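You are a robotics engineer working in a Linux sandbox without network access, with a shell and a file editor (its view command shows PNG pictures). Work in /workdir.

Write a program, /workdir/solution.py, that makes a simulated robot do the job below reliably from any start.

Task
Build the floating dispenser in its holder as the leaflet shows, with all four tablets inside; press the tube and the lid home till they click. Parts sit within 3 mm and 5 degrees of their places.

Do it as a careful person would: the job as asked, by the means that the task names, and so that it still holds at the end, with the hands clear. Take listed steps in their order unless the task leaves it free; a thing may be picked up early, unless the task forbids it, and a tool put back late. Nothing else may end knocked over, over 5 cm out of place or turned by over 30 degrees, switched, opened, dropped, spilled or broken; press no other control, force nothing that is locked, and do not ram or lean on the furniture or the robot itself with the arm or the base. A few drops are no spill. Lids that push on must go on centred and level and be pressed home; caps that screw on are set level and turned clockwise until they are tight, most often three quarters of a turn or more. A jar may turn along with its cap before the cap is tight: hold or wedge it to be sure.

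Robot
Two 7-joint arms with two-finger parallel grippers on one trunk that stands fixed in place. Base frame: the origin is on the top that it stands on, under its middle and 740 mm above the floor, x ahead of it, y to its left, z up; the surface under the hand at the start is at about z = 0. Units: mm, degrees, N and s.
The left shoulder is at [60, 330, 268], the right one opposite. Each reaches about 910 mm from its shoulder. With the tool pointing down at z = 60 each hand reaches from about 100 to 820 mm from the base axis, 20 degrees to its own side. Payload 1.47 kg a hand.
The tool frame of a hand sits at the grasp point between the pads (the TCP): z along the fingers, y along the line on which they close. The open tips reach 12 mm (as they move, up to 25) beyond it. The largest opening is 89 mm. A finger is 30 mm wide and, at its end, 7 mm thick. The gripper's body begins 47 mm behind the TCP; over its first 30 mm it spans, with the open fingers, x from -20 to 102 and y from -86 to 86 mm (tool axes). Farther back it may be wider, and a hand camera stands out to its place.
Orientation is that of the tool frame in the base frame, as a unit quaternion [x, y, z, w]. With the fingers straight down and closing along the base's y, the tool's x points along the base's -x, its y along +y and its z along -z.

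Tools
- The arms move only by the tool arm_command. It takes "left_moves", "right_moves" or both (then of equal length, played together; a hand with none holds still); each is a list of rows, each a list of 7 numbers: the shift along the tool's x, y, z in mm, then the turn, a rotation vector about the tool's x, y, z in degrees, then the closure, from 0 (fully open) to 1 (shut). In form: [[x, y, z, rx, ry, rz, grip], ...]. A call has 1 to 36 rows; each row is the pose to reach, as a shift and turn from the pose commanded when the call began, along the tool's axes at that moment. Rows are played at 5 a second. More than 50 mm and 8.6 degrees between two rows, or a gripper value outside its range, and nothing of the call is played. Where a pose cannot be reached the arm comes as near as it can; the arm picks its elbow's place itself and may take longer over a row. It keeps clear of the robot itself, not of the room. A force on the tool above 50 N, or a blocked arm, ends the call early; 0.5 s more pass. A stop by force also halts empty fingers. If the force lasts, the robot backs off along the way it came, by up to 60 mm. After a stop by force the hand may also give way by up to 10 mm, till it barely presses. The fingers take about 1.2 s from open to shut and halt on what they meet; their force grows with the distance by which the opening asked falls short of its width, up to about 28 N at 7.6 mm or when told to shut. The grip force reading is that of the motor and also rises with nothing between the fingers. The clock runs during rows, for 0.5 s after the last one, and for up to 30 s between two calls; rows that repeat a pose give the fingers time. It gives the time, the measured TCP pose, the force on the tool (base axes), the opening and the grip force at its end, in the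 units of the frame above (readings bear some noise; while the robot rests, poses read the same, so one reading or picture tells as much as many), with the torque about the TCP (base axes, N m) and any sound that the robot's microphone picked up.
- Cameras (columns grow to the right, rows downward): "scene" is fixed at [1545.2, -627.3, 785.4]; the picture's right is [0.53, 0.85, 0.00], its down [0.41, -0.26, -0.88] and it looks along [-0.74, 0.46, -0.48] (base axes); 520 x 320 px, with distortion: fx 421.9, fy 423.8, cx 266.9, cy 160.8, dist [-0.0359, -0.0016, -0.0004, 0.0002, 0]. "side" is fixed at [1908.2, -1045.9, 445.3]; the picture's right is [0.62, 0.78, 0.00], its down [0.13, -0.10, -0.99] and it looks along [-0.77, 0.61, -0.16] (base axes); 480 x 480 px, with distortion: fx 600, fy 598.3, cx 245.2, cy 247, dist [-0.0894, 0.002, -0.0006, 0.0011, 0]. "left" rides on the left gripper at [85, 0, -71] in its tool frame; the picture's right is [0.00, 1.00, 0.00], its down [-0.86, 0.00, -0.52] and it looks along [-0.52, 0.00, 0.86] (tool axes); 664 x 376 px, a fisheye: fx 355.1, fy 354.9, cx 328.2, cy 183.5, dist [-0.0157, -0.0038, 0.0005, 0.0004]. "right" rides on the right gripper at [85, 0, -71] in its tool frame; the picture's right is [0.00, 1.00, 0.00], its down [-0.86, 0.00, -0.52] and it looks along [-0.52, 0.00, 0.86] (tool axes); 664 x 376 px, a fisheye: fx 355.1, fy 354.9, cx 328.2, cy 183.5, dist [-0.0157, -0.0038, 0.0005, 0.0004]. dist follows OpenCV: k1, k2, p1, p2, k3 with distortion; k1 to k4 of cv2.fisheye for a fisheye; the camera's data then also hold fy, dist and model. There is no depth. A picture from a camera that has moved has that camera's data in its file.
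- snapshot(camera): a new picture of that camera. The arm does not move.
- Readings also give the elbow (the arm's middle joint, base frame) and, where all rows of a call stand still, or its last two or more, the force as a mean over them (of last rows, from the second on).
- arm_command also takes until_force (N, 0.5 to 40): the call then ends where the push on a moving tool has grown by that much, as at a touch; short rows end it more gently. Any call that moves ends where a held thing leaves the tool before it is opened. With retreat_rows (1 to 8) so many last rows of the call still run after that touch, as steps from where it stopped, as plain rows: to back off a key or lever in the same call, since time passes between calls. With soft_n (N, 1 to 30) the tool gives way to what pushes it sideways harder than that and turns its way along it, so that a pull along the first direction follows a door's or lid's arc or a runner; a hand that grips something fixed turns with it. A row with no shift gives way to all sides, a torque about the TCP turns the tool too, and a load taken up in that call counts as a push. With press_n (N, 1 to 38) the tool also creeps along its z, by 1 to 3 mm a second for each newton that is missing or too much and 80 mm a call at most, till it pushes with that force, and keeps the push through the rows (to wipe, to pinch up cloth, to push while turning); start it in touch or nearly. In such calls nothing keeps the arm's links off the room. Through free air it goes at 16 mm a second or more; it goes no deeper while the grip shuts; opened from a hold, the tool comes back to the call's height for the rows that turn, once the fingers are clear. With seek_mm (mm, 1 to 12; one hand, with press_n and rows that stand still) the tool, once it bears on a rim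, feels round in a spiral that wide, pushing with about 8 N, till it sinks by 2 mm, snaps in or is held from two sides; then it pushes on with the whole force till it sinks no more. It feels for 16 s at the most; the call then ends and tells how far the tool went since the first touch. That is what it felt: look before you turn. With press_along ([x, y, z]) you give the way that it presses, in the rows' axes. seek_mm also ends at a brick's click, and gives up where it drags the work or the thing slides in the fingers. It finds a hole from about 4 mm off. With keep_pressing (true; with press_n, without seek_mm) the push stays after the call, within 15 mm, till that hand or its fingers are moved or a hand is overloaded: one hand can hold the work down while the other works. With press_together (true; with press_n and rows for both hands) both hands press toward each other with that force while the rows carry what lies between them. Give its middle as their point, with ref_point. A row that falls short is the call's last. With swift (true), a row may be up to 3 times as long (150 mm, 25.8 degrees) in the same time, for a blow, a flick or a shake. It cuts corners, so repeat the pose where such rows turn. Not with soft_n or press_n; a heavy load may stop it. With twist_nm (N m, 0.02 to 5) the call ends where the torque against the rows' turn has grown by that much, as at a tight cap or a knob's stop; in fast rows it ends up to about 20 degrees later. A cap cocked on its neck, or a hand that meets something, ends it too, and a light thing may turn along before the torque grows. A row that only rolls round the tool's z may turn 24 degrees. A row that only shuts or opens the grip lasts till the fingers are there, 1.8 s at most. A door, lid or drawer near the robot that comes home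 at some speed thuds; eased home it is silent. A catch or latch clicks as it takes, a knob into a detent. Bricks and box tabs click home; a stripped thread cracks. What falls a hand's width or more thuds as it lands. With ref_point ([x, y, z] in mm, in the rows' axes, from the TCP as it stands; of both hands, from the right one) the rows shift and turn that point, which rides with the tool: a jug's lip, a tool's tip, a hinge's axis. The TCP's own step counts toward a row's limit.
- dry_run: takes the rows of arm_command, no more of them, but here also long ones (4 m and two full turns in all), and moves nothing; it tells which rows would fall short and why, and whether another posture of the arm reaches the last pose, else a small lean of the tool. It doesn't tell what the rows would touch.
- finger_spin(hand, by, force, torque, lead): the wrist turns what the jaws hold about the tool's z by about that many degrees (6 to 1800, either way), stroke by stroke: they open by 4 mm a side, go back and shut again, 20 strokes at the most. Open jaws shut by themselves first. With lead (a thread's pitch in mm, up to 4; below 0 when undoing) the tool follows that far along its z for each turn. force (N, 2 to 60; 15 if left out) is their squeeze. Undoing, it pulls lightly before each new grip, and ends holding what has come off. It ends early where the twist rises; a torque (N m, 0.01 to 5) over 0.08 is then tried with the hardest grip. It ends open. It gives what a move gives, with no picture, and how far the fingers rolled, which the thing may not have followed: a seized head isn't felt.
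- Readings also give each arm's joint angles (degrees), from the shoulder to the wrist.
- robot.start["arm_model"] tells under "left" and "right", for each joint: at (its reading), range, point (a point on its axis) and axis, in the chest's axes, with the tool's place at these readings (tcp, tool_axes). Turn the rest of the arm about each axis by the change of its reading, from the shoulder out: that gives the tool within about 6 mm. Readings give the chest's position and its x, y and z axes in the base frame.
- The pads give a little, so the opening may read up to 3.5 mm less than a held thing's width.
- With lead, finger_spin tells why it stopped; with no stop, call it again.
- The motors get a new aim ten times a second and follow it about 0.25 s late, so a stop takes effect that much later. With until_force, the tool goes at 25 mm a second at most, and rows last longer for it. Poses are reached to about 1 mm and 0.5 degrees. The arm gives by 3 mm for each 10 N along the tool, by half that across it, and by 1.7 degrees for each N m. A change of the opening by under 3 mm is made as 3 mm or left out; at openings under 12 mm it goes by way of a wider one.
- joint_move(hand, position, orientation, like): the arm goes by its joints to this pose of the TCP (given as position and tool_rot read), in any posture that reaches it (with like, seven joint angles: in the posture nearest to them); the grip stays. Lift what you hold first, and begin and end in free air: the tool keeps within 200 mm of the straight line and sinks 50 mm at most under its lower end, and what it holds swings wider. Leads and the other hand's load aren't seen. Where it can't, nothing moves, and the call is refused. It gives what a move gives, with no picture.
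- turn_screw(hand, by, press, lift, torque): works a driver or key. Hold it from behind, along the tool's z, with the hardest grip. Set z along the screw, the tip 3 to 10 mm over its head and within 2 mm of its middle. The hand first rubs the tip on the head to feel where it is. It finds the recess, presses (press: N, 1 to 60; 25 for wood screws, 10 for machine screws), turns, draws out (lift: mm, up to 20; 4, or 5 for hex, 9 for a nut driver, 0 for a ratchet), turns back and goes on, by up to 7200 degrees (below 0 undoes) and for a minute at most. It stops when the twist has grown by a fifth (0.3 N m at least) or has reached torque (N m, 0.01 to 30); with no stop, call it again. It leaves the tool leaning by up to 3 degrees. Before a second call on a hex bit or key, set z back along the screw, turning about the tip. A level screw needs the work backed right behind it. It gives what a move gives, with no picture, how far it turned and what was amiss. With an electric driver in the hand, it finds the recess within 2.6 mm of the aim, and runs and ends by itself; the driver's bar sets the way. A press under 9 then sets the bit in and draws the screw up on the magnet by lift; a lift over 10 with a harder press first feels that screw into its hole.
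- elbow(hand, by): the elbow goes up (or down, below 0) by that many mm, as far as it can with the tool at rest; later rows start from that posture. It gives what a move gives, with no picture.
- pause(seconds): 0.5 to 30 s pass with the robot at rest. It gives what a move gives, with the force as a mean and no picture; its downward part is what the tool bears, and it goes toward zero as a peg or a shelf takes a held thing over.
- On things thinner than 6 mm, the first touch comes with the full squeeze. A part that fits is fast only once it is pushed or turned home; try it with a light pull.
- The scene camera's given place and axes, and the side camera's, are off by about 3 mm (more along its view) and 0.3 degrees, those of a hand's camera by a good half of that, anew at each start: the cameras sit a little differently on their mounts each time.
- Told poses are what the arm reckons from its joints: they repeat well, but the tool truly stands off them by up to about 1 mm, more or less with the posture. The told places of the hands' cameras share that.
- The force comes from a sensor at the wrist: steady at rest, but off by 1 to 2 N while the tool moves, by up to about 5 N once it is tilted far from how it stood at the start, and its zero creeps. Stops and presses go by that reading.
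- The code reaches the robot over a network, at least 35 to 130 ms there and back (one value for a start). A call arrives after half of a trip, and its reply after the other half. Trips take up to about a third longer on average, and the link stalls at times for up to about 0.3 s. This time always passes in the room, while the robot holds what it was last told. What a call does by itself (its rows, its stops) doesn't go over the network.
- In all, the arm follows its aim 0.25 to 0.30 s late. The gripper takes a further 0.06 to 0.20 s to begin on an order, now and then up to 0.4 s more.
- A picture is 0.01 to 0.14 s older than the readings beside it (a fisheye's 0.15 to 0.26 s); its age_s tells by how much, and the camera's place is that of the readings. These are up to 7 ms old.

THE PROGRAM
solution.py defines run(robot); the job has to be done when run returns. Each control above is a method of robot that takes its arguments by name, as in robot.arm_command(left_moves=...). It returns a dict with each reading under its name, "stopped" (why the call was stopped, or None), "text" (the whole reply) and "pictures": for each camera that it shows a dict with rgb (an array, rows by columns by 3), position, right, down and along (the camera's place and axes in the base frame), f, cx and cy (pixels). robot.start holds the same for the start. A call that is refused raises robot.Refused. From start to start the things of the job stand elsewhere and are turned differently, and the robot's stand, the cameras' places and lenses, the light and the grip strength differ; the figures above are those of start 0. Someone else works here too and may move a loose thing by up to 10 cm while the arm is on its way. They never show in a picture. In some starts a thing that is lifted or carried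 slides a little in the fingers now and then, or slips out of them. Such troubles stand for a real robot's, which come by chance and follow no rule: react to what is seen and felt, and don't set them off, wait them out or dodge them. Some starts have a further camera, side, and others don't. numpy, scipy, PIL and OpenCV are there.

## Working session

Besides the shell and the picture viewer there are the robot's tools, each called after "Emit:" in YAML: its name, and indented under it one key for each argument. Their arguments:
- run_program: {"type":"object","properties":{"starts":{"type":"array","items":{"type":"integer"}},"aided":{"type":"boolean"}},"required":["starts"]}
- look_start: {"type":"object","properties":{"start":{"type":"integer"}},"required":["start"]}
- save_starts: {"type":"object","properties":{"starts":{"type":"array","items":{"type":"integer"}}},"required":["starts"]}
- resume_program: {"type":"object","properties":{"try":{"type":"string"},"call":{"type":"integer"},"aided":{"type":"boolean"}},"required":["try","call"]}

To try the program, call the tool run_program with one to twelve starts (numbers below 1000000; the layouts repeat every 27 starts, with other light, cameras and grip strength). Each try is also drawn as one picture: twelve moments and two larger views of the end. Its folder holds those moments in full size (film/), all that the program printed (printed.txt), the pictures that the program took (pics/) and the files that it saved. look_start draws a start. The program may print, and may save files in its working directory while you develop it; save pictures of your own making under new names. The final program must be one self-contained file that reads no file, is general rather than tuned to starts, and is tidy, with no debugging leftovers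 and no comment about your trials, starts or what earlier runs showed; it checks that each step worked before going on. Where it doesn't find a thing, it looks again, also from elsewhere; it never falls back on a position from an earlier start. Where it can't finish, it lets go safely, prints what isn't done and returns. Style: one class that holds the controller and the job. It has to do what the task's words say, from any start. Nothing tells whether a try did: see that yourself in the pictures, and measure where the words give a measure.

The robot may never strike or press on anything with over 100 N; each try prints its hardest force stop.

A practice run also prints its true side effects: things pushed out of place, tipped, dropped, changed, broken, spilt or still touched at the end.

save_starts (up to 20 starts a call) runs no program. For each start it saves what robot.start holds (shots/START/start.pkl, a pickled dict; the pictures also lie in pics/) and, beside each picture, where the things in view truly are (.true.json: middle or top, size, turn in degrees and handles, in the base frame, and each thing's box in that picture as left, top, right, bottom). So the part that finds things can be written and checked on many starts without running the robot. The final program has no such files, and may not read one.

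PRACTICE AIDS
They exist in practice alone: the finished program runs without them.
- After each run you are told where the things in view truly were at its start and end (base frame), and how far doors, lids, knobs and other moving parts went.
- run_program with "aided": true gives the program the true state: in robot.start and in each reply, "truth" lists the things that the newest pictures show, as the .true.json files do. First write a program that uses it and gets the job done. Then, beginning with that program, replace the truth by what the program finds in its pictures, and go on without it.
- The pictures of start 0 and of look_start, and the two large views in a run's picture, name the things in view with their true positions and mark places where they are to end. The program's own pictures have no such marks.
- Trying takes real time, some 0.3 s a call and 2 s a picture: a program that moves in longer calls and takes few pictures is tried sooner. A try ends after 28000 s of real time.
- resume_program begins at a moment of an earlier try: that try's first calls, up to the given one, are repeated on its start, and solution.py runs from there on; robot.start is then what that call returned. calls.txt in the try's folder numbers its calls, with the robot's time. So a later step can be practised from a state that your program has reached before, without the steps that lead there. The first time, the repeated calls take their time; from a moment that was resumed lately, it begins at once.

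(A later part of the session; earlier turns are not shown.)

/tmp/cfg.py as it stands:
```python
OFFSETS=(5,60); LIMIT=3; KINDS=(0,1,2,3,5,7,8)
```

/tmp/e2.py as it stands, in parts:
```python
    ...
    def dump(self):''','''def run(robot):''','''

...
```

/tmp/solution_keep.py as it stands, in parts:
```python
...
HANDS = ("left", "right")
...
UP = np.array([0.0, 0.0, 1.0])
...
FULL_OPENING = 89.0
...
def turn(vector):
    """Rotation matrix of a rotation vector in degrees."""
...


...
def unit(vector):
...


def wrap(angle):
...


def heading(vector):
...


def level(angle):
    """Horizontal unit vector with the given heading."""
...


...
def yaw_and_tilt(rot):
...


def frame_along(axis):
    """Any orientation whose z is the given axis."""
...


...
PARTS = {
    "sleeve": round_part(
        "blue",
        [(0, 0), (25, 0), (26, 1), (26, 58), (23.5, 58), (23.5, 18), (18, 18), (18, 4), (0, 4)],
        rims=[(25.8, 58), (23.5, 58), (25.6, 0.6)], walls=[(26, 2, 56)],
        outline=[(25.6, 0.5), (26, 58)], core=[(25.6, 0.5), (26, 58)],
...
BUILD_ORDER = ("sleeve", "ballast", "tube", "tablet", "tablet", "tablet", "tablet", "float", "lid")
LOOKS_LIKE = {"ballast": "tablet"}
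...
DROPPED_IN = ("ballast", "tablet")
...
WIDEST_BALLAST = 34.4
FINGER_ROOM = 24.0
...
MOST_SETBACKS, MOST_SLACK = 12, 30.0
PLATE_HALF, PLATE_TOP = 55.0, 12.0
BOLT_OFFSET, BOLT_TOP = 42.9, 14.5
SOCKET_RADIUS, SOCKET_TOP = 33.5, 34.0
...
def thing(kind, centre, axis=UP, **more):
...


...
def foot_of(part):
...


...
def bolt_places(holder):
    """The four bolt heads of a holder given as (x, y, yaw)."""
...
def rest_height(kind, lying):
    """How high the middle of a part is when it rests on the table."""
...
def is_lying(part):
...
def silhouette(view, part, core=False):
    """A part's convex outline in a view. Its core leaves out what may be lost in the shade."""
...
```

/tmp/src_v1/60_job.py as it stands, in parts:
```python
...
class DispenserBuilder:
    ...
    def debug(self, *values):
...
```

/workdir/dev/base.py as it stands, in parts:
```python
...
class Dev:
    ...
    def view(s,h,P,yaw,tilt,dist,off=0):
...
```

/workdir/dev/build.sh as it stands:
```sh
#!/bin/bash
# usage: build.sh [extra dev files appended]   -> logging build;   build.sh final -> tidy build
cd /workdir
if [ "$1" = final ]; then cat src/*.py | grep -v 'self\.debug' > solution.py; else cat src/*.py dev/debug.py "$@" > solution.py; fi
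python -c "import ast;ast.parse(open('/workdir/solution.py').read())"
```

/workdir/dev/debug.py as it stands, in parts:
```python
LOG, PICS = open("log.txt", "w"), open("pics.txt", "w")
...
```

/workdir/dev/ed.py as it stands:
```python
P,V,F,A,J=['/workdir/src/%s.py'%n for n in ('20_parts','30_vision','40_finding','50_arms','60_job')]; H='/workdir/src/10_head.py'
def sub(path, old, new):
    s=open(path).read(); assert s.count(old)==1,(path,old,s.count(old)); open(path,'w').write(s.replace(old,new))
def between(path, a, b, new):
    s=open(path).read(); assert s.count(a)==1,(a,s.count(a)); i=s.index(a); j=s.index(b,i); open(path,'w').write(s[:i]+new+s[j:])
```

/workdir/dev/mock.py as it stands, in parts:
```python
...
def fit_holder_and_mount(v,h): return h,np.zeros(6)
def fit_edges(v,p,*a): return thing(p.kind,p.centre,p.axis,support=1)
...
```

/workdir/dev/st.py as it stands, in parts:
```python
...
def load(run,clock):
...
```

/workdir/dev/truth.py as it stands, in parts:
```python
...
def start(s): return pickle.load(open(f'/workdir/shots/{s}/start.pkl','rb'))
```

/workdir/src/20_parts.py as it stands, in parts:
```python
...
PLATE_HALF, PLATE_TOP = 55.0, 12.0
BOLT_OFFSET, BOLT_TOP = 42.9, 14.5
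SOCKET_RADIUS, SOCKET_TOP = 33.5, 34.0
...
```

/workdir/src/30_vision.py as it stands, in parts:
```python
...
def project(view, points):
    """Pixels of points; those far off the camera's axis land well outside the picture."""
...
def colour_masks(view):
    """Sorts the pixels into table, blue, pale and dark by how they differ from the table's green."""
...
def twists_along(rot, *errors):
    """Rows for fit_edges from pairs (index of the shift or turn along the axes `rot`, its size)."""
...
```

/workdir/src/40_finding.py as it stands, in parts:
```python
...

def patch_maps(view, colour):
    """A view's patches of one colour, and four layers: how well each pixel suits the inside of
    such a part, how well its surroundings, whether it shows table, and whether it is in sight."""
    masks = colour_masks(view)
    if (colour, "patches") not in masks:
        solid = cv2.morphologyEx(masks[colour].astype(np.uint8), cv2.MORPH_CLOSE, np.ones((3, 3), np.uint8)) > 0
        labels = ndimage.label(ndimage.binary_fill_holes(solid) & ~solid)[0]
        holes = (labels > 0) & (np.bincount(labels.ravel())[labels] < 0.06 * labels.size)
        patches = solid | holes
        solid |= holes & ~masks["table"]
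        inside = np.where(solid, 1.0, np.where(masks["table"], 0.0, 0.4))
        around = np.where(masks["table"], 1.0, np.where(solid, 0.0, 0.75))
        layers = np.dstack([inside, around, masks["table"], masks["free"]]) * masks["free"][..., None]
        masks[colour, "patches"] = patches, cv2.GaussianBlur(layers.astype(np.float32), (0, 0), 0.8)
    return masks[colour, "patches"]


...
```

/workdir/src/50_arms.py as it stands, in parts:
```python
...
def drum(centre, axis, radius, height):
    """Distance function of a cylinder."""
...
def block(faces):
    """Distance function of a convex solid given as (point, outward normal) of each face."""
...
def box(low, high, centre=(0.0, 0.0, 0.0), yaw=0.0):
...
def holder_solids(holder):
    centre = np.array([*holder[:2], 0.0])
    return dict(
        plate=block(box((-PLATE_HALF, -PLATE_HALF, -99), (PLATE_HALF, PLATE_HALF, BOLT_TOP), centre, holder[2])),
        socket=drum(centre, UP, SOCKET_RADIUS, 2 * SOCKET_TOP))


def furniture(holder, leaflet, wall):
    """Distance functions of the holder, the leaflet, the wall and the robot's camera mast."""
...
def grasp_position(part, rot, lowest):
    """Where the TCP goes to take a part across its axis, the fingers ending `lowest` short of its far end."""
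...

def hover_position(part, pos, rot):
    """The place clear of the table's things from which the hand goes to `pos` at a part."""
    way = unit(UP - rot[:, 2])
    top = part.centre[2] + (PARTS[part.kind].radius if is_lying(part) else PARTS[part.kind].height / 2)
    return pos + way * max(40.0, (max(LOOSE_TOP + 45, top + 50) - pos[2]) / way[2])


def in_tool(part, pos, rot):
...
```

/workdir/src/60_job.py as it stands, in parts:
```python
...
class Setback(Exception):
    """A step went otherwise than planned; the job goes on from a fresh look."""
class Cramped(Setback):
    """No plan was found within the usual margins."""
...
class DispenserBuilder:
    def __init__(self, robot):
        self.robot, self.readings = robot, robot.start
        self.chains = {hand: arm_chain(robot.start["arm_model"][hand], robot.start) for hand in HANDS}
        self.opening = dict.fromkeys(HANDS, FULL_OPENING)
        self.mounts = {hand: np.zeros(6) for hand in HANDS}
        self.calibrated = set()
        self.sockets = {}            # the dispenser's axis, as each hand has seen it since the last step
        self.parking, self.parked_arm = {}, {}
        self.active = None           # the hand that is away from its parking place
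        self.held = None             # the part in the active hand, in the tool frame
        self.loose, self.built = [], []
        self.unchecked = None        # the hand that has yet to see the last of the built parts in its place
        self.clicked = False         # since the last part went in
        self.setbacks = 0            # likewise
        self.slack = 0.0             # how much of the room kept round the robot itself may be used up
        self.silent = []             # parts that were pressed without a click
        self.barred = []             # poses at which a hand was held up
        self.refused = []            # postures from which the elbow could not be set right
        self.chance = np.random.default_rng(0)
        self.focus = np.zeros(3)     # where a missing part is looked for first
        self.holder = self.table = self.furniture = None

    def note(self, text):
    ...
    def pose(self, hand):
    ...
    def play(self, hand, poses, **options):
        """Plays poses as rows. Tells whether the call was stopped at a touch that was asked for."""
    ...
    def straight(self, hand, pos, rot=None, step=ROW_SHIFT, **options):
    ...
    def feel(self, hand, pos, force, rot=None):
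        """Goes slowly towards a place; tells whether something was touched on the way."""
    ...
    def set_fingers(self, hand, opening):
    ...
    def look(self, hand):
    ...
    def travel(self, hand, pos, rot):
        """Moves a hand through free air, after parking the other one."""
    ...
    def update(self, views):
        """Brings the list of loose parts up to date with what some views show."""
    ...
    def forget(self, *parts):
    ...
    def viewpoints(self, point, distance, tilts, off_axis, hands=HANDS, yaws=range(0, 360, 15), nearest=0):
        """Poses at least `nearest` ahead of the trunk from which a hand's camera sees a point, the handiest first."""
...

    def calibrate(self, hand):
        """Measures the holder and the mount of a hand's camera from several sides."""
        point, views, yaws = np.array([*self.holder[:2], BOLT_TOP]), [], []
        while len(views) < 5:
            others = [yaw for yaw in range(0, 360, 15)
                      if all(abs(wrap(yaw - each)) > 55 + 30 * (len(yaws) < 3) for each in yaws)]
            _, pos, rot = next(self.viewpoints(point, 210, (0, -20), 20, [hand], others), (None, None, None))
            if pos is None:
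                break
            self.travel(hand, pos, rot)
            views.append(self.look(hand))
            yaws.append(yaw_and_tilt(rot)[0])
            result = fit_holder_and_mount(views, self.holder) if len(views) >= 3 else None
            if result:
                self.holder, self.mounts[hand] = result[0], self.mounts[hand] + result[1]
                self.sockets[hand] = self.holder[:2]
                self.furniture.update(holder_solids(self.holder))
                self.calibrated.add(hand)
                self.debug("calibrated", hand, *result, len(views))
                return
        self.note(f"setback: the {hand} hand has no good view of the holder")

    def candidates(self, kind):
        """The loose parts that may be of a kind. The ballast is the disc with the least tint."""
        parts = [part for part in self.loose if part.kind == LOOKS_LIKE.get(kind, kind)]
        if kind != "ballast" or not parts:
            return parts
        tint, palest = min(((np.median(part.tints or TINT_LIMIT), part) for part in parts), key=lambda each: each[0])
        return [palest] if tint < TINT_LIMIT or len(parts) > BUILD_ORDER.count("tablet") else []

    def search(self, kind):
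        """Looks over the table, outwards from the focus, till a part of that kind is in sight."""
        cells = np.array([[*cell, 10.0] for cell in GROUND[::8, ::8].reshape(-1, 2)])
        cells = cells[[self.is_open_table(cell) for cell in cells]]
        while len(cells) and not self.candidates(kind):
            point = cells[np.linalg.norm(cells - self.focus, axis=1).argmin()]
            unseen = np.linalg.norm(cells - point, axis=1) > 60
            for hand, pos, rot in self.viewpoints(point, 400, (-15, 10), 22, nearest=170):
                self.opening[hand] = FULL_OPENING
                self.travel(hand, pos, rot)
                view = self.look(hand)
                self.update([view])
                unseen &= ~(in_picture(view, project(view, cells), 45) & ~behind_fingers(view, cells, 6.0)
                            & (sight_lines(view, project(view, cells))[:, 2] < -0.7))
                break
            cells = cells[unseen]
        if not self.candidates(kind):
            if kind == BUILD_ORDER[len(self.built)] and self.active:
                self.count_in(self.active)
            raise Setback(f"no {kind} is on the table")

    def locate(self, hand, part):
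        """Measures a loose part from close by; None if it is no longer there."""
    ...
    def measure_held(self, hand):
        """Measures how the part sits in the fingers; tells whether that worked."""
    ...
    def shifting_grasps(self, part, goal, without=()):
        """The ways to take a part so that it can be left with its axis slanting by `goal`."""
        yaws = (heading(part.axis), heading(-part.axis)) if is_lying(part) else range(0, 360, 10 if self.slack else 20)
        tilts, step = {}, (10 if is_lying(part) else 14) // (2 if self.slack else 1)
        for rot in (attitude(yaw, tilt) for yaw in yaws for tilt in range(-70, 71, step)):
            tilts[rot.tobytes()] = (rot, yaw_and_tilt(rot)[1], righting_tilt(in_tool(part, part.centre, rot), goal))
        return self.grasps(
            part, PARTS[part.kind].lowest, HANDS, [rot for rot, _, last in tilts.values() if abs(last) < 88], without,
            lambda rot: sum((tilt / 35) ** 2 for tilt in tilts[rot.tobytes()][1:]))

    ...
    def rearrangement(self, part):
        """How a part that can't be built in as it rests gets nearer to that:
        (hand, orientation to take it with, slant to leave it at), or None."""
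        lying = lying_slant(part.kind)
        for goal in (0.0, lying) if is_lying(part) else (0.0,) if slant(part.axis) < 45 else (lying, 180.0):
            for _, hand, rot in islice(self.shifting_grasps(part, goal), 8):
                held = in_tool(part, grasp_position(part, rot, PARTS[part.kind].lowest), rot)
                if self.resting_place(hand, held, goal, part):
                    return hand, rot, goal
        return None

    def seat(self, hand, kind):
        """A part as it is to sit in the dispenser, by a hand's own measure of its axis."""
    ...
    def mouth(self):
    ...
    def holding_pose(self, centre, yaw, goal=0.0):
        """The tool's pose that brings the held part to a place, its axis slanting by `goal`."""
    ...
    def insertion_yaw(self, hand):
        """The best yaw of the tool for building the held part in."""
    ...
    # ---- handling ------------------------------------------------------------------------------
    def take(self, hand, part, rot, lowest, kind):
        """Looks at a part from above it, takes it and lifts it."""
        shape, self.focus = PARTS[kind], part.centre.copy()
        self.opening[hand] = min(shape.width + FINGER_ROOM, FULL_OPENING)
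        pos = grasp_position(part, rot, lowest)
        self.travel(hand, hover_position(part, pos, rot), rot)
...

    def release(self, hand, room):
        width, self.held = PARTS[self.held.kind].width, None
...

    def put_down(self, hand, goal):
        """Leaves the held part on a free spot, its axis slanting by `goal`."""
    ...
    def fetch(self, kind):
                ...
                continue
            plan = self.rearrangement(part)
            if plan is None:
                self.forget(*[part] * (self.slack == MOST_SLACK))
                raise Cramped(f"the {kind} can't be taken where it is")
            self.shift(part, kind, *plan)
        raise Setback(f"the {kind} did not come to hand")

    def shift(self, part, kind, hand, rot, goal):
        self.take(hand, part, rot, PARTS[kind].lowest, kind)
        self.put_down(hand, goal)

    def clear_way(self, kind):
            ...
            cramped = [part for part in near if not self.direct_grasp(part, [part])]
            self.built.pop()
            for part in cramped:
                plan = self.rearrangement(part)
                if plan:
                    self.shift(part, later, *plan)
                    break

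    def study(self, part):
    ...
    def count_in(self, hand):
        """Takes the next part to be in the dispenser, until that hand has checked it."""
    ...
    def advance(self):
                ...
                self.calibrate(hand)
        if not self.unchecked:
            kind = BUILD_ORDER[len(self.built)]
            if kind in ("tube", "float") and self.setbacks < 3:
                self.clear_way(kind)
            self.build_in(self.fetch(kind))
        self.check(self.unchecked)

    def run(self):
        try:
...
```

```bash
cd /workdir; cp -r src /tmp/src_before_fallen; cat > /tmp/e3.py <<'EOF'
exec(open('/workdir/dev/ed.py').read())
sub(P,'BOLT_OFFSET, BOLT_TOP = 42.9, 14.5','BOLT_OFFSET, BOLT_RADIUS, BOLT_TOP = 42.9, 7.0, 14.5')
sub(A,'''    return dict(
        plate=block(box((-PLATE_HALF, -PLATE_HALF, -99), (PLATE_HALF, PLATE_HALF, BOLT_TOP), centre, holder[2])),
        socket=drum(centre, UP, SOCKET_RADIUS, 2 * SOCKET_TOP))
''','''    pieces = [block(box((-PLATE_HALF, -PLATE_HALF, -99), (PLATE_HALF, PLATE_HALF, PLATE_TOP), centre, holder[2]))]
    pieces += [drum(place * [1, 1, 0], UP, BOLT_RADIUS, 2 * BOLT_TOP) for place in bolt_places(holder)]
    return dict(plate=lambda points: np.min([piece(points) for piece in pieces], axis=0),
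                socket=drum(centre, UP, SOCKET_RADIUS, 2 * SOCKET_TOP))
''')
sub(F,'''def patch_maps(view, colour):''','''def is_perched(part):
    """Whether a part rests on something higher than the table."""
    return part.centre[2] > rest_height(part.kind, is_lying(part)) + 2.5


def patch_maps(view, colour):''')
s=open(F).read()
s=s.rstrip('\n')+'''


def patch_depths(view, colour, places, known):
    """How deep (mm) some places lie within a view's patches of a colour, which may go on behind the
    fingers and the `known` parts, and whether the view shows that colour at the places themselves."""
    shown, hidden = patch_maps(view, colour)[0].copy(), ~colour_masks(view)["free"]
    for part in known:
        outline = np.round(silhouette(view, part)).astype(np.int32)
        cover = cv2.dilate(cv2.fillConvexPoly(np.zeros(shown.shape, np.uint8), outline, 1), np.ones((5, 5))) > 0
        hidden, shown = hidden | cover, shown & ~(cover & (PARTS[part.kind].colour == colour))
    pixels = project(view, places)
    depth = ndimage.map_coordinates(ndimage.distance_transform_edt(shown | hidden), pixels.T[::-1], order=1, cval=999)
    return (depth * np.linalg.norm(places - view.pos, axis=1) / view.focal[0],
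            ndimage.map_coordinates(shown, pixels.T[::-1], order=0))


def fit_freely(views, part, doubt):
    """Fits a part that may rest in any way to its edges."""
    twists = twists_along(frame_along(part.axis), (0, 4.0), (1, 4.0), (2, 4.0), (3, 8.0), (4, 8.0))
    return fit_edges(views, part, doubt * twists, 3)


def find_fallen(views, kind, places, known):
    """A part of a kind in any pose at one of some places, as views from several sides show it, or None."""
    shape = PARTS[kind]
    depths, shown = map(np.array, zip(*(patch_depths(view, shape.colour, places, known) for view in views)))
    score = np.minimum(depths.min(0), shape.radius) * np.sqrt(shown.sum(0)) * (shown.sum(0) > 1) * (depths.min(0) > 5)
    if not score.any():
        return None
    centre = places[score > 0.9 * score.max()]
    centre = centre[np.linalg.norm(centre - places[score.argmax()], axis=1) < shape.height / 2 + shape.radius].mean(0)
    views = [view for view, shows in zip(views, shown[:, score.argmax()]) if shows][-3:]
    axes = [turn(lean * level(angle)) @ UP for lean in range(0, 91 if kind in DROPPED_IN else 181, 18)
            for angle in np.arange(0, 360, 360 / (1 + round(15 * np.sin(np.radians(lean)))))]
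    fits = sorted((fit_freely(views, thing(kind, centre, axis), 1.5) for axis in axes), key=lambda fit: -fit.support)
    best = max((fit_freely(views, fit_freely(views, fit, 1.0), 0.5) for fit in fits[:8]), key=lambda fit: fit.support)
    best.views = views
    return best


'''
open(F,'w').write(s)
# ---- class
between(J,'''    def calibrate(self, hand):''','''    def candidates(self, kind):''','''    def look_round(self, point, distance, tilts, hands):
        """Looks at a point from up to five sides; gives the views so far after each."""
        views, yaws = [], []
        while len(views) < 5:
            others = [yaw for yaw in range(0, 360, 15)
                      if all(abs(wrap(yaw - each)) > 55 + 30 * (len(yaws) < 3) for each in yaws)]
            hand, pos, rot = next(self.viewpoints(point, distance, tilts, 20, hands, others), (None, None, None))
            if hand is None:
                return
            self.opening[hand] = FULL_OPENING
            self.travel(hand, pos, rot)
            views.append(self.look(hand))
            yaws.append(yaw_and_tilt(rot)[0])
            yield views

    def calibrate(self, hand):
        """Measures the holder and the mount of a hand's camera from several sides."""
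        for views in self.look_round(np.array([*self.holder[:2], BOLT_TOP]), 210, (0, -20), [hand]):
            result = fit_holder_and_mount(views, self.holder) if len(views) >= 3 else None
            if result:
                self.holder, self.mounts[hand] = result[0], self.mounts[hand] + result[1]
                self.sockets[hand] = self.holder[:2]
                self.furniture.update(holder_solids(self.holder))
                self.calibrated.add(hand)
                self.debug("calibrated", hand, *result, len(views))
                return
        self.note(f"setback: the {hand} hand has no good view of the holder")

    def search_holder(self, kind):
        """Looks on and round the holder for a part that has fallen there; gives it if it is off the table."""
        middle = np.array([*self.holder[:2], 0.0])
        *_, views = [], *self.look_round(middle + UP * self.mouth() / 3, 230 + self.mouth() / 2, (12, 0), HANDS)
        places = middle + np.mgrid[-130:131:4, -130:131:4, 8:self.mouth() + 50:4].reshape(3, -1).T
        known = self.built + [part for part in self.loose if part.kind != LOOKS_LIKE.get(kind, kind)
                              or np.linalg.norm((part.centre - middle)[:2]) > PLATE_HALF + 50]
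        places = places[np.min([solid(places) for solid in holder_solids(self.holder).values()], axis=0) > 0]
        part = find_fallen(views, kind, places, known) if len(views) > 1 else None
        self.debug("fallen", kind, len(views), self.pics, *([part.centre, part.axis, part.support, len(part.views), is_perched(part)] if part else []))
        return part if part and part.support > 0.3 and is_perched(part) else None

''')
sub(J,'''            if kind == BUILD_ORDER[len(self.built)] and self.active:
                self.count_in(self.active)
''','''            self.focus = np.array([*self.holder[:2], 0.0])
            if kind == BUILD_ORDER[len(self.built)] and self.active:
                self.count_in(self.active)
''')
sub(J,'''            self.built.pop()
            self.unchecked = None
''','''            self.unchecked, self.focus = None, self.built.pop().centre * [1, 1, 0]
''')
sub(J,'''        yaws = (heading(part.axis), heading(-part.axis)) if is_lying(part) else range(0, 360, 10 if self.slack else 20)
''','''        yaws = [yaw for yaw in heading(part.axis) + np.arange(0, 360, 10 if self.slack else 20)
                if abs(level(yaw + 90) @ part.axis) < 0.12]
''')
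sub(J,'''            part, PARTS[part.kind].lowest, HANDS, [rot''','''            part, shifting_grip(part), HANDS, [rot''')
sub(J,'''grasp_position(part, rot, PARTS[part.kind].lowest), rot)''','''grasp_position(part, rot, shifting_grip(part)), rot)''')
sub(A,'''def hover_position(''','''def shifting_grip(part):
    """How far short of its far end the fingers take a part that is only to be shifted or turned."""
    return PARTS[part.kind].grip if is_perched(part) else PARTS[part.kind].lowest


def hover_position(''')
between(J,'''    def take(self, hand, part, rot, lowest, kind):''','''    def release(self, hand, room):''','''    def approach(self, hand, part, rot, lowest):
        self.focus, self.opening[hand] = part.centre.copy(), min(PARTS[part.kind].width + FINGER_ROOM, FULL_OPENING)
        self.travel(hand, hover_position(part, grasp_position(part, rot, lowest), rot), rot)

    def take(self, hand, part, rot, lowest, kind):
        """Looks at a part on the table from above it, takes it and lifts it."""
        self.approach(hand, part, rot, lowest)
        seen = self.locate(hand, part)
        if seen is None or np.linalg.norm(seen.centre - part.centre) > 14 or seen.axis @ part.axis < 0.97 \\
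                or not any(seen is each for each in self.candidates(kind)):
            raise Setback(f"the {kind} is not where or as it was seen")
        if is_lying(seen):
            rot = turn([0, 0, wrap(heading(seen.axis) - heading(part.axis))]) @ rot
        target = thing(kind, [*seen.centre[:2], rest_height(kind, is_lying(seen))], seen.axis)
        self.lift(hand, seen, target, rot, lowest)

    def lift(self, hand, seen, target, rot, lowest):
        """Closes the fingers on a part that was `seen` and is taken for `target`, and lifts it."""
        kind, shape, pos = target.kind, PARTS[target.kind], grasp_position(target, rot, lowest)
        above = hover_position(seen, pos, rot)
        self.straight(hand, above, rot)
        if self.feel(hand, pos, 6.0) and np.linalg.norm(self.pose(hand)[0] - pos) > 2.5:
            self.barred.append((hand, pos, rot))
            self.straight(hand, above)
            raise Setback(f"the fingers met something on the way to the {kind}")
        self.set_fingers(hand, 0.0)
        width = self.width(hand)
        self.debug("grip", kind, width, self.readings[hand + "_grasp_force"], self.pose(hand)[0] - pos)
        if abs(width - shape.width + 0.7) > 3.2 or (kind == "ballast" and width > WIDEST_BALLAST):
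            seen.tints = [1.0] * 99 if kind == "ballast" and abs(width - PARTS["tablet"].width) < 1.6 else seen.tints
            self.set_fingers(hand, shape.width + FINGER_ROOM)
            self.straight(hand, above)
            raise Setback(f"the fingers closed to {width:.1f} mm, which is no {kind}")
        self.forget(seen)
        self.held = in_tool(target, *self.pose(hand))
        self.held.centre[1], self.held.axis = 0.0, unit(self.held.axis * [1, 0, 1])
        self.straight(hand, above, step=25)
        self.measure_held(hand)

''')
sub(J,'''            plan = self.rearrangement(part)
            if plan is None:
                self.forget(*[part] * (self.slack == MOST_SLACK))
                raise Cramped(f"the {kind} can't be taken where it is")
            self.shift(part, kind, *plan)
        raise Setback(f"the {kind} did not come to hand")

    def shift(self, part, kind, hand, rot, goal):
        self.take(hand, part, rot, PARTS[kind].lowest, kind)
        self.put_down(hand, goal)
''','''            if not any(self.shift(each) for each in [part, *self.blockers(part)]):
                self.forget(*[part] * (self.slack == MOST_SLACK))
                raise Cramped(f"the {kind} can't be taken where it is")
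        raise Setback(f"the {kind} did not come to hand")

    def blockers(self, part):
        """The loose parts without which another one could be taken."""
        return (other for other in self.loose if other is not part and np.linalg.norm(other.centre - part.centre) < 140
                and next(self.shifting_grasps(part, 0.0, [part, other]), None))

    def shift(self, part):
        """Leaves a loose part on a free spot, upright or nearer to that; tells whether there was a way."""
        plan = self.rearrangement(part)
        if plan:
            hand, rot, goal = plan
            is_ballast = len(self.built) <= BUILD_ORDER.index("ballast") and any(
                part is each for each in self.candidates("ballast"))
            self.take(hand, part, rot, shifting_grip(part), "ballast" if is_ballast else part.kind)
            self.put_down(hand, goal)
        return plan is not None

    def retrieve(self, kind):
        """Takes a part that has fallen onto the holder or the dispenser to a free spot."""
        part = self.search_holder(kind)
        if part is None or np.linalg.norm(part.centre - self.seat(HANDS[0], kind).centre) < 4:
            return
        self.forget(*(each for each in self.loose if np.linalg.norm(each.centre - part.centre) < 30))
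        plan = self.rearrangement(part)
        if plan is None:
            raise Cramped(f"the fallen {kind} can't be taken where it is")
        hand, rot, goal = plan
        self.approach(hand, part, rot, shifting_grip(part))
        seen = fit_freely([*part.views, self.look(hand)], part, 0.3)
        self.debug("refit", seen.centre, seen.axis, seen.support, self.pics)
        seen.tints = []
        self.lift(hand, seen, seen, rot, shifting_grip(part))
        self.put_down(hand, goal)
''')
sub(J,'''            for part in cramped:
                plan = self.rearrangement(part)
                if plan:
                    self.shift(part, later, *plan)
                    break
''','''            for part in cramped:
                if self.shift(part):
                    break
''')
sub(J,'''            kind = BUILD_ORDER[len(self.built)]
            if kind in ("tube", "float")''','''            kind = BUILD_ORDER[len(self.built)]
            if self.setbacks and not self.clicked and np.linalg.norm(self.focus[:2] - self.holder[:2]) < 125:
                self.retrieve(kind)
            if kind in ("tube", "float")''')
EOF
python /tmp/e3.py; grep -n "for each in \[part, \*self.blockers" src/60_job.py; cat dev/drop.py | head -40; sed -n 30,80p dev/mock.py
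```

```text
672:            if not any(self.shift(each) for each in [part, *self.blockers(part)]):


def run(robot):
    hand = "right"
    print(robot.start[hand + "_position"], robot.start[hand + "_gripper_width"], robot.start[hand + "_wrist_force"])
    if LOOK:
        robot.snapshot(camera=hand)
    if any(SHIFT):
        robot.arm_command(right_moves=[[*SHIFT, 0, 0, 0, 1]] * 2)
    r = robot.arm_command(right_moves=[[0, 0, 0, 0, 0, 0, 1 - WIDTH / 89]] * 3)
    print(r["text"].partition("heard")[2])
    robot.arm_command(right_moves=[[0, 0, -20 * k, 0, 0, 0, 0] for k in (1, 2, 3, 3)])
    robot.snapshot(camera=hand)
        if not os.path.exists(f): np.save(f,cv2.convexHull(GROUND[ground_maps(survey(s.n)[:4])['table']>0].astype(np.float32)))
        s.table=np.load(f)
        for h in HANDS:
            p,R=np.array([250,190*SIDE[h],375.]),attitude(0,-31); s.joint_move(h,p,R,natural_posture(s.chains[h],h,p,R))
        for t in true_things(s.n):
            if t.kind in PARTS and all(np.linalg.norm(t.centre-o.centre)>15 for o in s.loose):
                p=resting(LOOKS_LIKE.get(t.kind,t.kind),t.centre,t.yaw+180 if t.kind=='tube' else None); p.tints=[float(t.kind=='tablet')]; p.match=1; s.loose.append(p)
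        for h in HANDS: s.choose_parking(h)
        for h in HANDS: s.park(h)
    def rearrangement(s,part):
        s.gone=[part]; return super().rearrangement(part)
    def look(s,h): return None
    def locate(s,h,part): return part
    def measure_held(s,h): return True
    def search(s,k): assert s.candidates(k),k
    def take(s,h,part,rot,lowest,kind):
        s.robot.w=PARTS[kind].width-.5; y,t=yaw_and_tilt(rot); s.tr.append(f'{kind[:3]}{h[0].upper()}'+(f'{t:+.0f}' if abs(t)>1 else '')); super().take(h,part,rot,lowest,kind)
    def feel(s,h,pos,force,rot=None):
        if force==6: return super().feel(h,pos,force)
        super().feel(h,pos+UP*(12 if force==4 else 6),force); return True
    def route(s,hand,pos,rot):
        r=super().route(hand,pos,rot)
        if r is None and traceback.extract_stack()[-2].name=='travel':
            chain,angles=s.chains[hand],s.angles(hand); b,e=polar(chain,hand,*s.pose(hand)),polar(chain,hand,pos,rot)
            print(' FAIL',hand,s.held and s.held.kind,b.round(),e.round(),angles.round(),natural_posture(chain,hand,pos,rot).round(),[f.name for f in traceback.extract_stack()][-4:-2])
        return r
import traceback
def fit_holder_and_mount(v,h): return h,np.zeros(6)
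def fit_edges(v,p,*a): return thing(p.kind,p.centre,p.axis,support=1)
def is_seated(v,p): return True
def stack_height(v,p): return 0
def tints(v,p): return []
Mock.pics=0
if __name__=='__main__':
  for n in [int(a) for a in sys.argv[1:]] or range(1,28):
    r=Robot(n); m=Mock(r); m.n=n; m.tr=[]; t=time.time()
    try: m.run()
    except AssertionError as e: print('ASSERT',e,[(p.kind,p.centre.round()) for p in m.gone])
    print(n,f'{time.time()-t:.0f}s clock {r.st["clock"]:.0f} calls {r.calls} jm {r.jm}',*m.tr,flush=True)
```

```bash
cd /workdir; cat > /tmp/e4.py <<'EOF'
exec(open('/workdir/dev/ed.py').read())
sub(J,'''            if not any(self.shift(each) for each in [part, *self.blockers(part)]):
''','''            if not self.shift(part) and not any(self.shift(other) for other in self.blockers(part)):
''')
sub(J,'''            seen.tints = [1.0] * 99 if kind == "ballast" and abs(width - PARTS["tablet"].width) < 1.6 else seen.tints
''','''            if kind == "ballast" and abs(width - PARTS["tablet"].width) < 1.6:
                seen.tints = [1.0] * 99
''')
sub(J,'''        seen.tints = []
''','')
sub(J,'''        if part is None or np.linalg.norm(part.centre - self.seat(HANDS[0], kind).centre) < 4:
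            return
''','''        if part is None:
            return
        offset = part.centre - self.seat(self.active, kind).centre
        if np.linalg.norm(offset[:2]) < 10 if kind in DROPPED_IN else np.linalg.norm(offset) < 4:
            return self.count_in(self.active)
''')
between(J,'''        if not self.unchecked:
            kind = BUILD_ORDER''','''            if kind in ("tube", "float")''','''        if not self.unchecked:
            near_holder = np.linalg.norm(self.focus[:2] - self.holder[:2]) < 125
            self.retrieving = self.setbacks > 0 and near_holder and not self.clicked and not self.retrieving
            if self.retrieving:
                self.retrieve(BUILD_ORDER[len(self.built)])
        if not self.unchecked:
            kind = BUILD_ORDER[len(self.built)]
''')
sub(J,'''        self.holder = self.table''','''        self.retrieving = False      # whether the last attempt began with a look for it at the holder
        self.holder = self.table''')
EOF
python /tmp/e4.py; cat > dev/inject.py <<'EOF'


class Injected(DispenserBuilder):
    def insert(self, hand):
        index = len(self.built)
        if index in self.plan:
            self.plan.remove(index)
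            self.setbacks = 0
            kind, yaw = self.held.kind, self.insertion_yaw(hand)
            seat = self.seat(hand, kind)
            over = seat.centre + UP * (self.mouth() - foot_of(seat) + 30)
            way = unit((self.pose(hand)[0] - over) * [1, 1, 0])
            r, speed = self.rng.uniform(*OFFSETS), self.rng.choice([0, 0, 12, 25])
            pos, rot = self.holding_pose(over + way * (r + 1.5 * speed), yaw)
            self.travel(hand, pos, rot)
            held, self.held = self.held, None
            self.opening[hand] = PARTS[kind].width + 10
            self.play(hand, [(pos - way * speed * k, rot) for k in (1, 2, 3, 3)])
            print(f"{self.readings['clock']:6.1f} s  dropped {kind} r={r:.0f} v={speed * 5}")
            self.debug("dropped", kind, r, speed)
            self.straight(hand, self.pose(hand)[0] + 30 * UP)
            self.held = held
            self.set_fingers(hand, 0.0)
        super().insert(hand)

    def search_holder(self, kind):
        part = super().search_holder(kind)
        for t in LAST[0] or []:
            if kind in t["name"].replace("tablet tube", "tube") and np.linalg.norm(np.array(t.get("middle", t.get("centre")))[:2] - self.holder[:2]) < 200:
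                self.debug("truth", {k: v for k, v in t.items() if k not in ("box", "size", "handles")})
        return part

    def note(self, text):
        print(f"{self.readings['clock']:6.1f} s  {text}", file=LOG, flush=True)
        if text.startswith("setback"):
            self.dump()


MOST_SETBACKS = LIMIT
LAST = [None]


def run(robot):
    class Spy:
        def __getattr__(self, name):
            return getattr(robot, name)

        def snapshot(self, **k):
            reply = robot.snapshot(**k)
            LAST[0] = reply.get("truth")
            return reply
    b = Injected(Spy())
    b.rng = np.random.default_rng(int(abs(robot.start["pictures"]["left"]["rgb"].astype(int).sum())))
    b.plan = list(KINDS)
    b.run()
EOF
echo 'OFFSETS=(5,60); LIMIT=5; KINDS=(0,1,2,3,5,7,8)' > /tmp/cfg.py; bash dev/build.sh /tmp/cfg.py dev/inject.py; python - <<'EOF'
import json,glob
f=sorted(glob.glob('/workdir/shots/*/pics/*left.true.json'))[0]; print(str(json.load(open(f)))[:600])
EOF
sed -i 's/^Mock.pics=0/Mock.pics=0; Mock.debug=lambda s,*a:None; Mock.note=lambda s,t:print(t) if "setback" in t else None/' dev/mock.py; cat dev/mockall.sh; timeout 500 bash dev/mockall.sh 2>&1 | cut -c1-150 | grep -v "^Done" | head -40
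```

```text
{'time_s': 0.0, 'things': [{'name': 'flow sleeve', 'centre': [680.0, -201.0, 29.0], 'size': [52.0, 52.0, 58.0], 'yaw': -107.0, 'tilt': 0, 'foot_top_z': [0.0, 58.0], 'box': [55, 242, 104, 299]}, {'name': 'ballast weight', 'centre': [333.0, -98.0, 7.0], 'size': [34.0, 34.0, 13.0], 'yaw': -118.0, 'tilt': 0, 'foot_top_z': [0.0, 13.0], 'box': [51, 0, 88, 42]}, {'name': 'biofilm tablet', 'centre': [618.0, 93.0, 8.0], 'size': [36.0, 36.0, 16.0], 'yaw': 31.0, 'tilt': 0, 'foot_top_z': [0.0, 16.0], 'box': [239, 225, 269, 253]}, {'name': 'biofilm tablet', 'centre': [737.0, -1.0, 8.0], 'size': [36.0, 36.0
cd /workdir; (python dev/mock.py $(seq 1 13) > /tmp/m1.txt 2>&1 &  python dev/mock.py $(seq 14 27) > /tmp/m2.txt 2>&1; wait); cat /tmp/m1.txt /tmp/m2.txt | grep -v '^Done' | cut -c1-230
1 11s clock 374 calls 198 jm 31 sleR balL tubL-40 tubL tabL tabL tabL tabL+28 tabL lidL floL lidR
2 12s clock 423 calls 218 jm 33 sleR balR tabR-28 lidR+14 tubL-30 tubL tabL tabL tabR tabR+14 tabR floL lidR
setback: the tube can't be taken where it is
3 10s clock 346 calls 185 jm 27 sleR balR tubR-5 tubR+35 tubR tabR tabR tabR tabR floL lidL
4 14s clock 443 calls 231 jm 43 sleR+28 sleR balR-28 balR tubL+30 tubL tabL tabL tabL tabR lidR floL lidL
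5 6s clock 323 calls 177 jm 25 sleR balR tubR-20 tubR tabR tabR tabR tabR floL lidL
6 9s clock 370 calls 198 jm 34 sleR balR lidR-28 tubR+20 tubR tabR tabR tabR tabR+42 tabR floR lidR
7 9s clock 354 calls 191 jm 29 sleR balR tubR+20 tubR tabR tabR tabL tabR+14 tabR floR lidL
8 10s clock 363 calls 195 jm 29 sleR balR tabR+14 tubR+10 tubL tabL tabL tabL tabL floL+28 floL lidL
9 11s clock 387 calls 205 jm 26 sleR balR tabL-14 lidL-28 tubL+10 tubL tabL tabL tabR tabR+28 tabR floR lidR
10 9s clock 412 calls 215 jm 40 sleR balR tabR+28 lidR-42 tubR-40 tubR tabR tabR tabR tabR+28 tabR floR lidR
11 9s clock 361 calls 197 jm 35 sleR balR tabR+28 lidR+28 tubR+30 tubR tabR tabR tabR tabR floR lidR
12 9s clock 388 calls 199 jm 37 sleR balR tubL+30 tubL tabL tabL tabR tabL floR lidL
setback: the holder is out of this hand's reach
13 20s clock 458 calls 244 jm 40 sleR+14 sleR balR tabR+28 tubR-30 tubR tabR tabR tabR tabL floL+42 floR lidL lidL
14 10s clock 371 calls 198 jm 34 sleR+28 sleR balR tubR-50 tubR tabR tabR tabR tabR-42 tabR floR lidR
15 10s clock 392 calls 205 jm 33 sleR balL tubL tubL tabL tabL tabR tabR+28 tabR floL lidL+28 lidL
16 7s clock 386 calls 204 jm 28 sleL balL-28 balL tubL-20 tubL+20 tubL tabL tabL tabL tabL floR lidR
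17 7s clock 313 calls 172 jm 25 sleR balR tubL-40 tubR tabR tabR tabR tabR floR lidR
18 12s clock 403 calls 215 jm 34 sleR balL+14 balL tabL+14 tubL+30 tubL tabL tabL tabL tabR lidR floR lidR
19 7s clock 314 calls 171 jm 25 sleR balR tubR-50 tubR tabR tabR tabR tabR floR lidL
20 8s clock 341 calls 178 jm 26 sleL balR tubL+30 tubL tabL tabL tabL tabR floR lidR
21 10s clock 366 calls 195 jm 32 sleR+14 sleR balR tabR tubR+30 tubR tabR tabR tabR tabR floL lidL
22 6s clock 327 calls 176 jm 30 sleR balL tubL-10 tubL tabL tabL tabL tabR floR lidR
23 9s clock 382 calls 199 jm 36 sleR+28 sleL balL tubL-50 tubL tabL tabL tabL tabR floL lidL
24 10s clock 381 calls 203 jm 36 sleR balR+14 balR lidR+28 tubR+20 tubR tabR tabR tabR tabR floL lidR
25 11s clock 406 calls 214 jm 39 sleR balR tabL+28 tabR-14 tubR tubR tabR tabR tabR tabR floR lidR-42 lidR
26 10s clock 363 calls 196 jm 27 sleR balR tubR-50 tubR tubR tabR tabR tabR tabR+28 tabL floL lidL
27 9s clock 346 calls 186 jm 21 sleR balR tabR-14 tabR-14 tubR-40 tubR tabR tabR tabR tabL floR lidR
```

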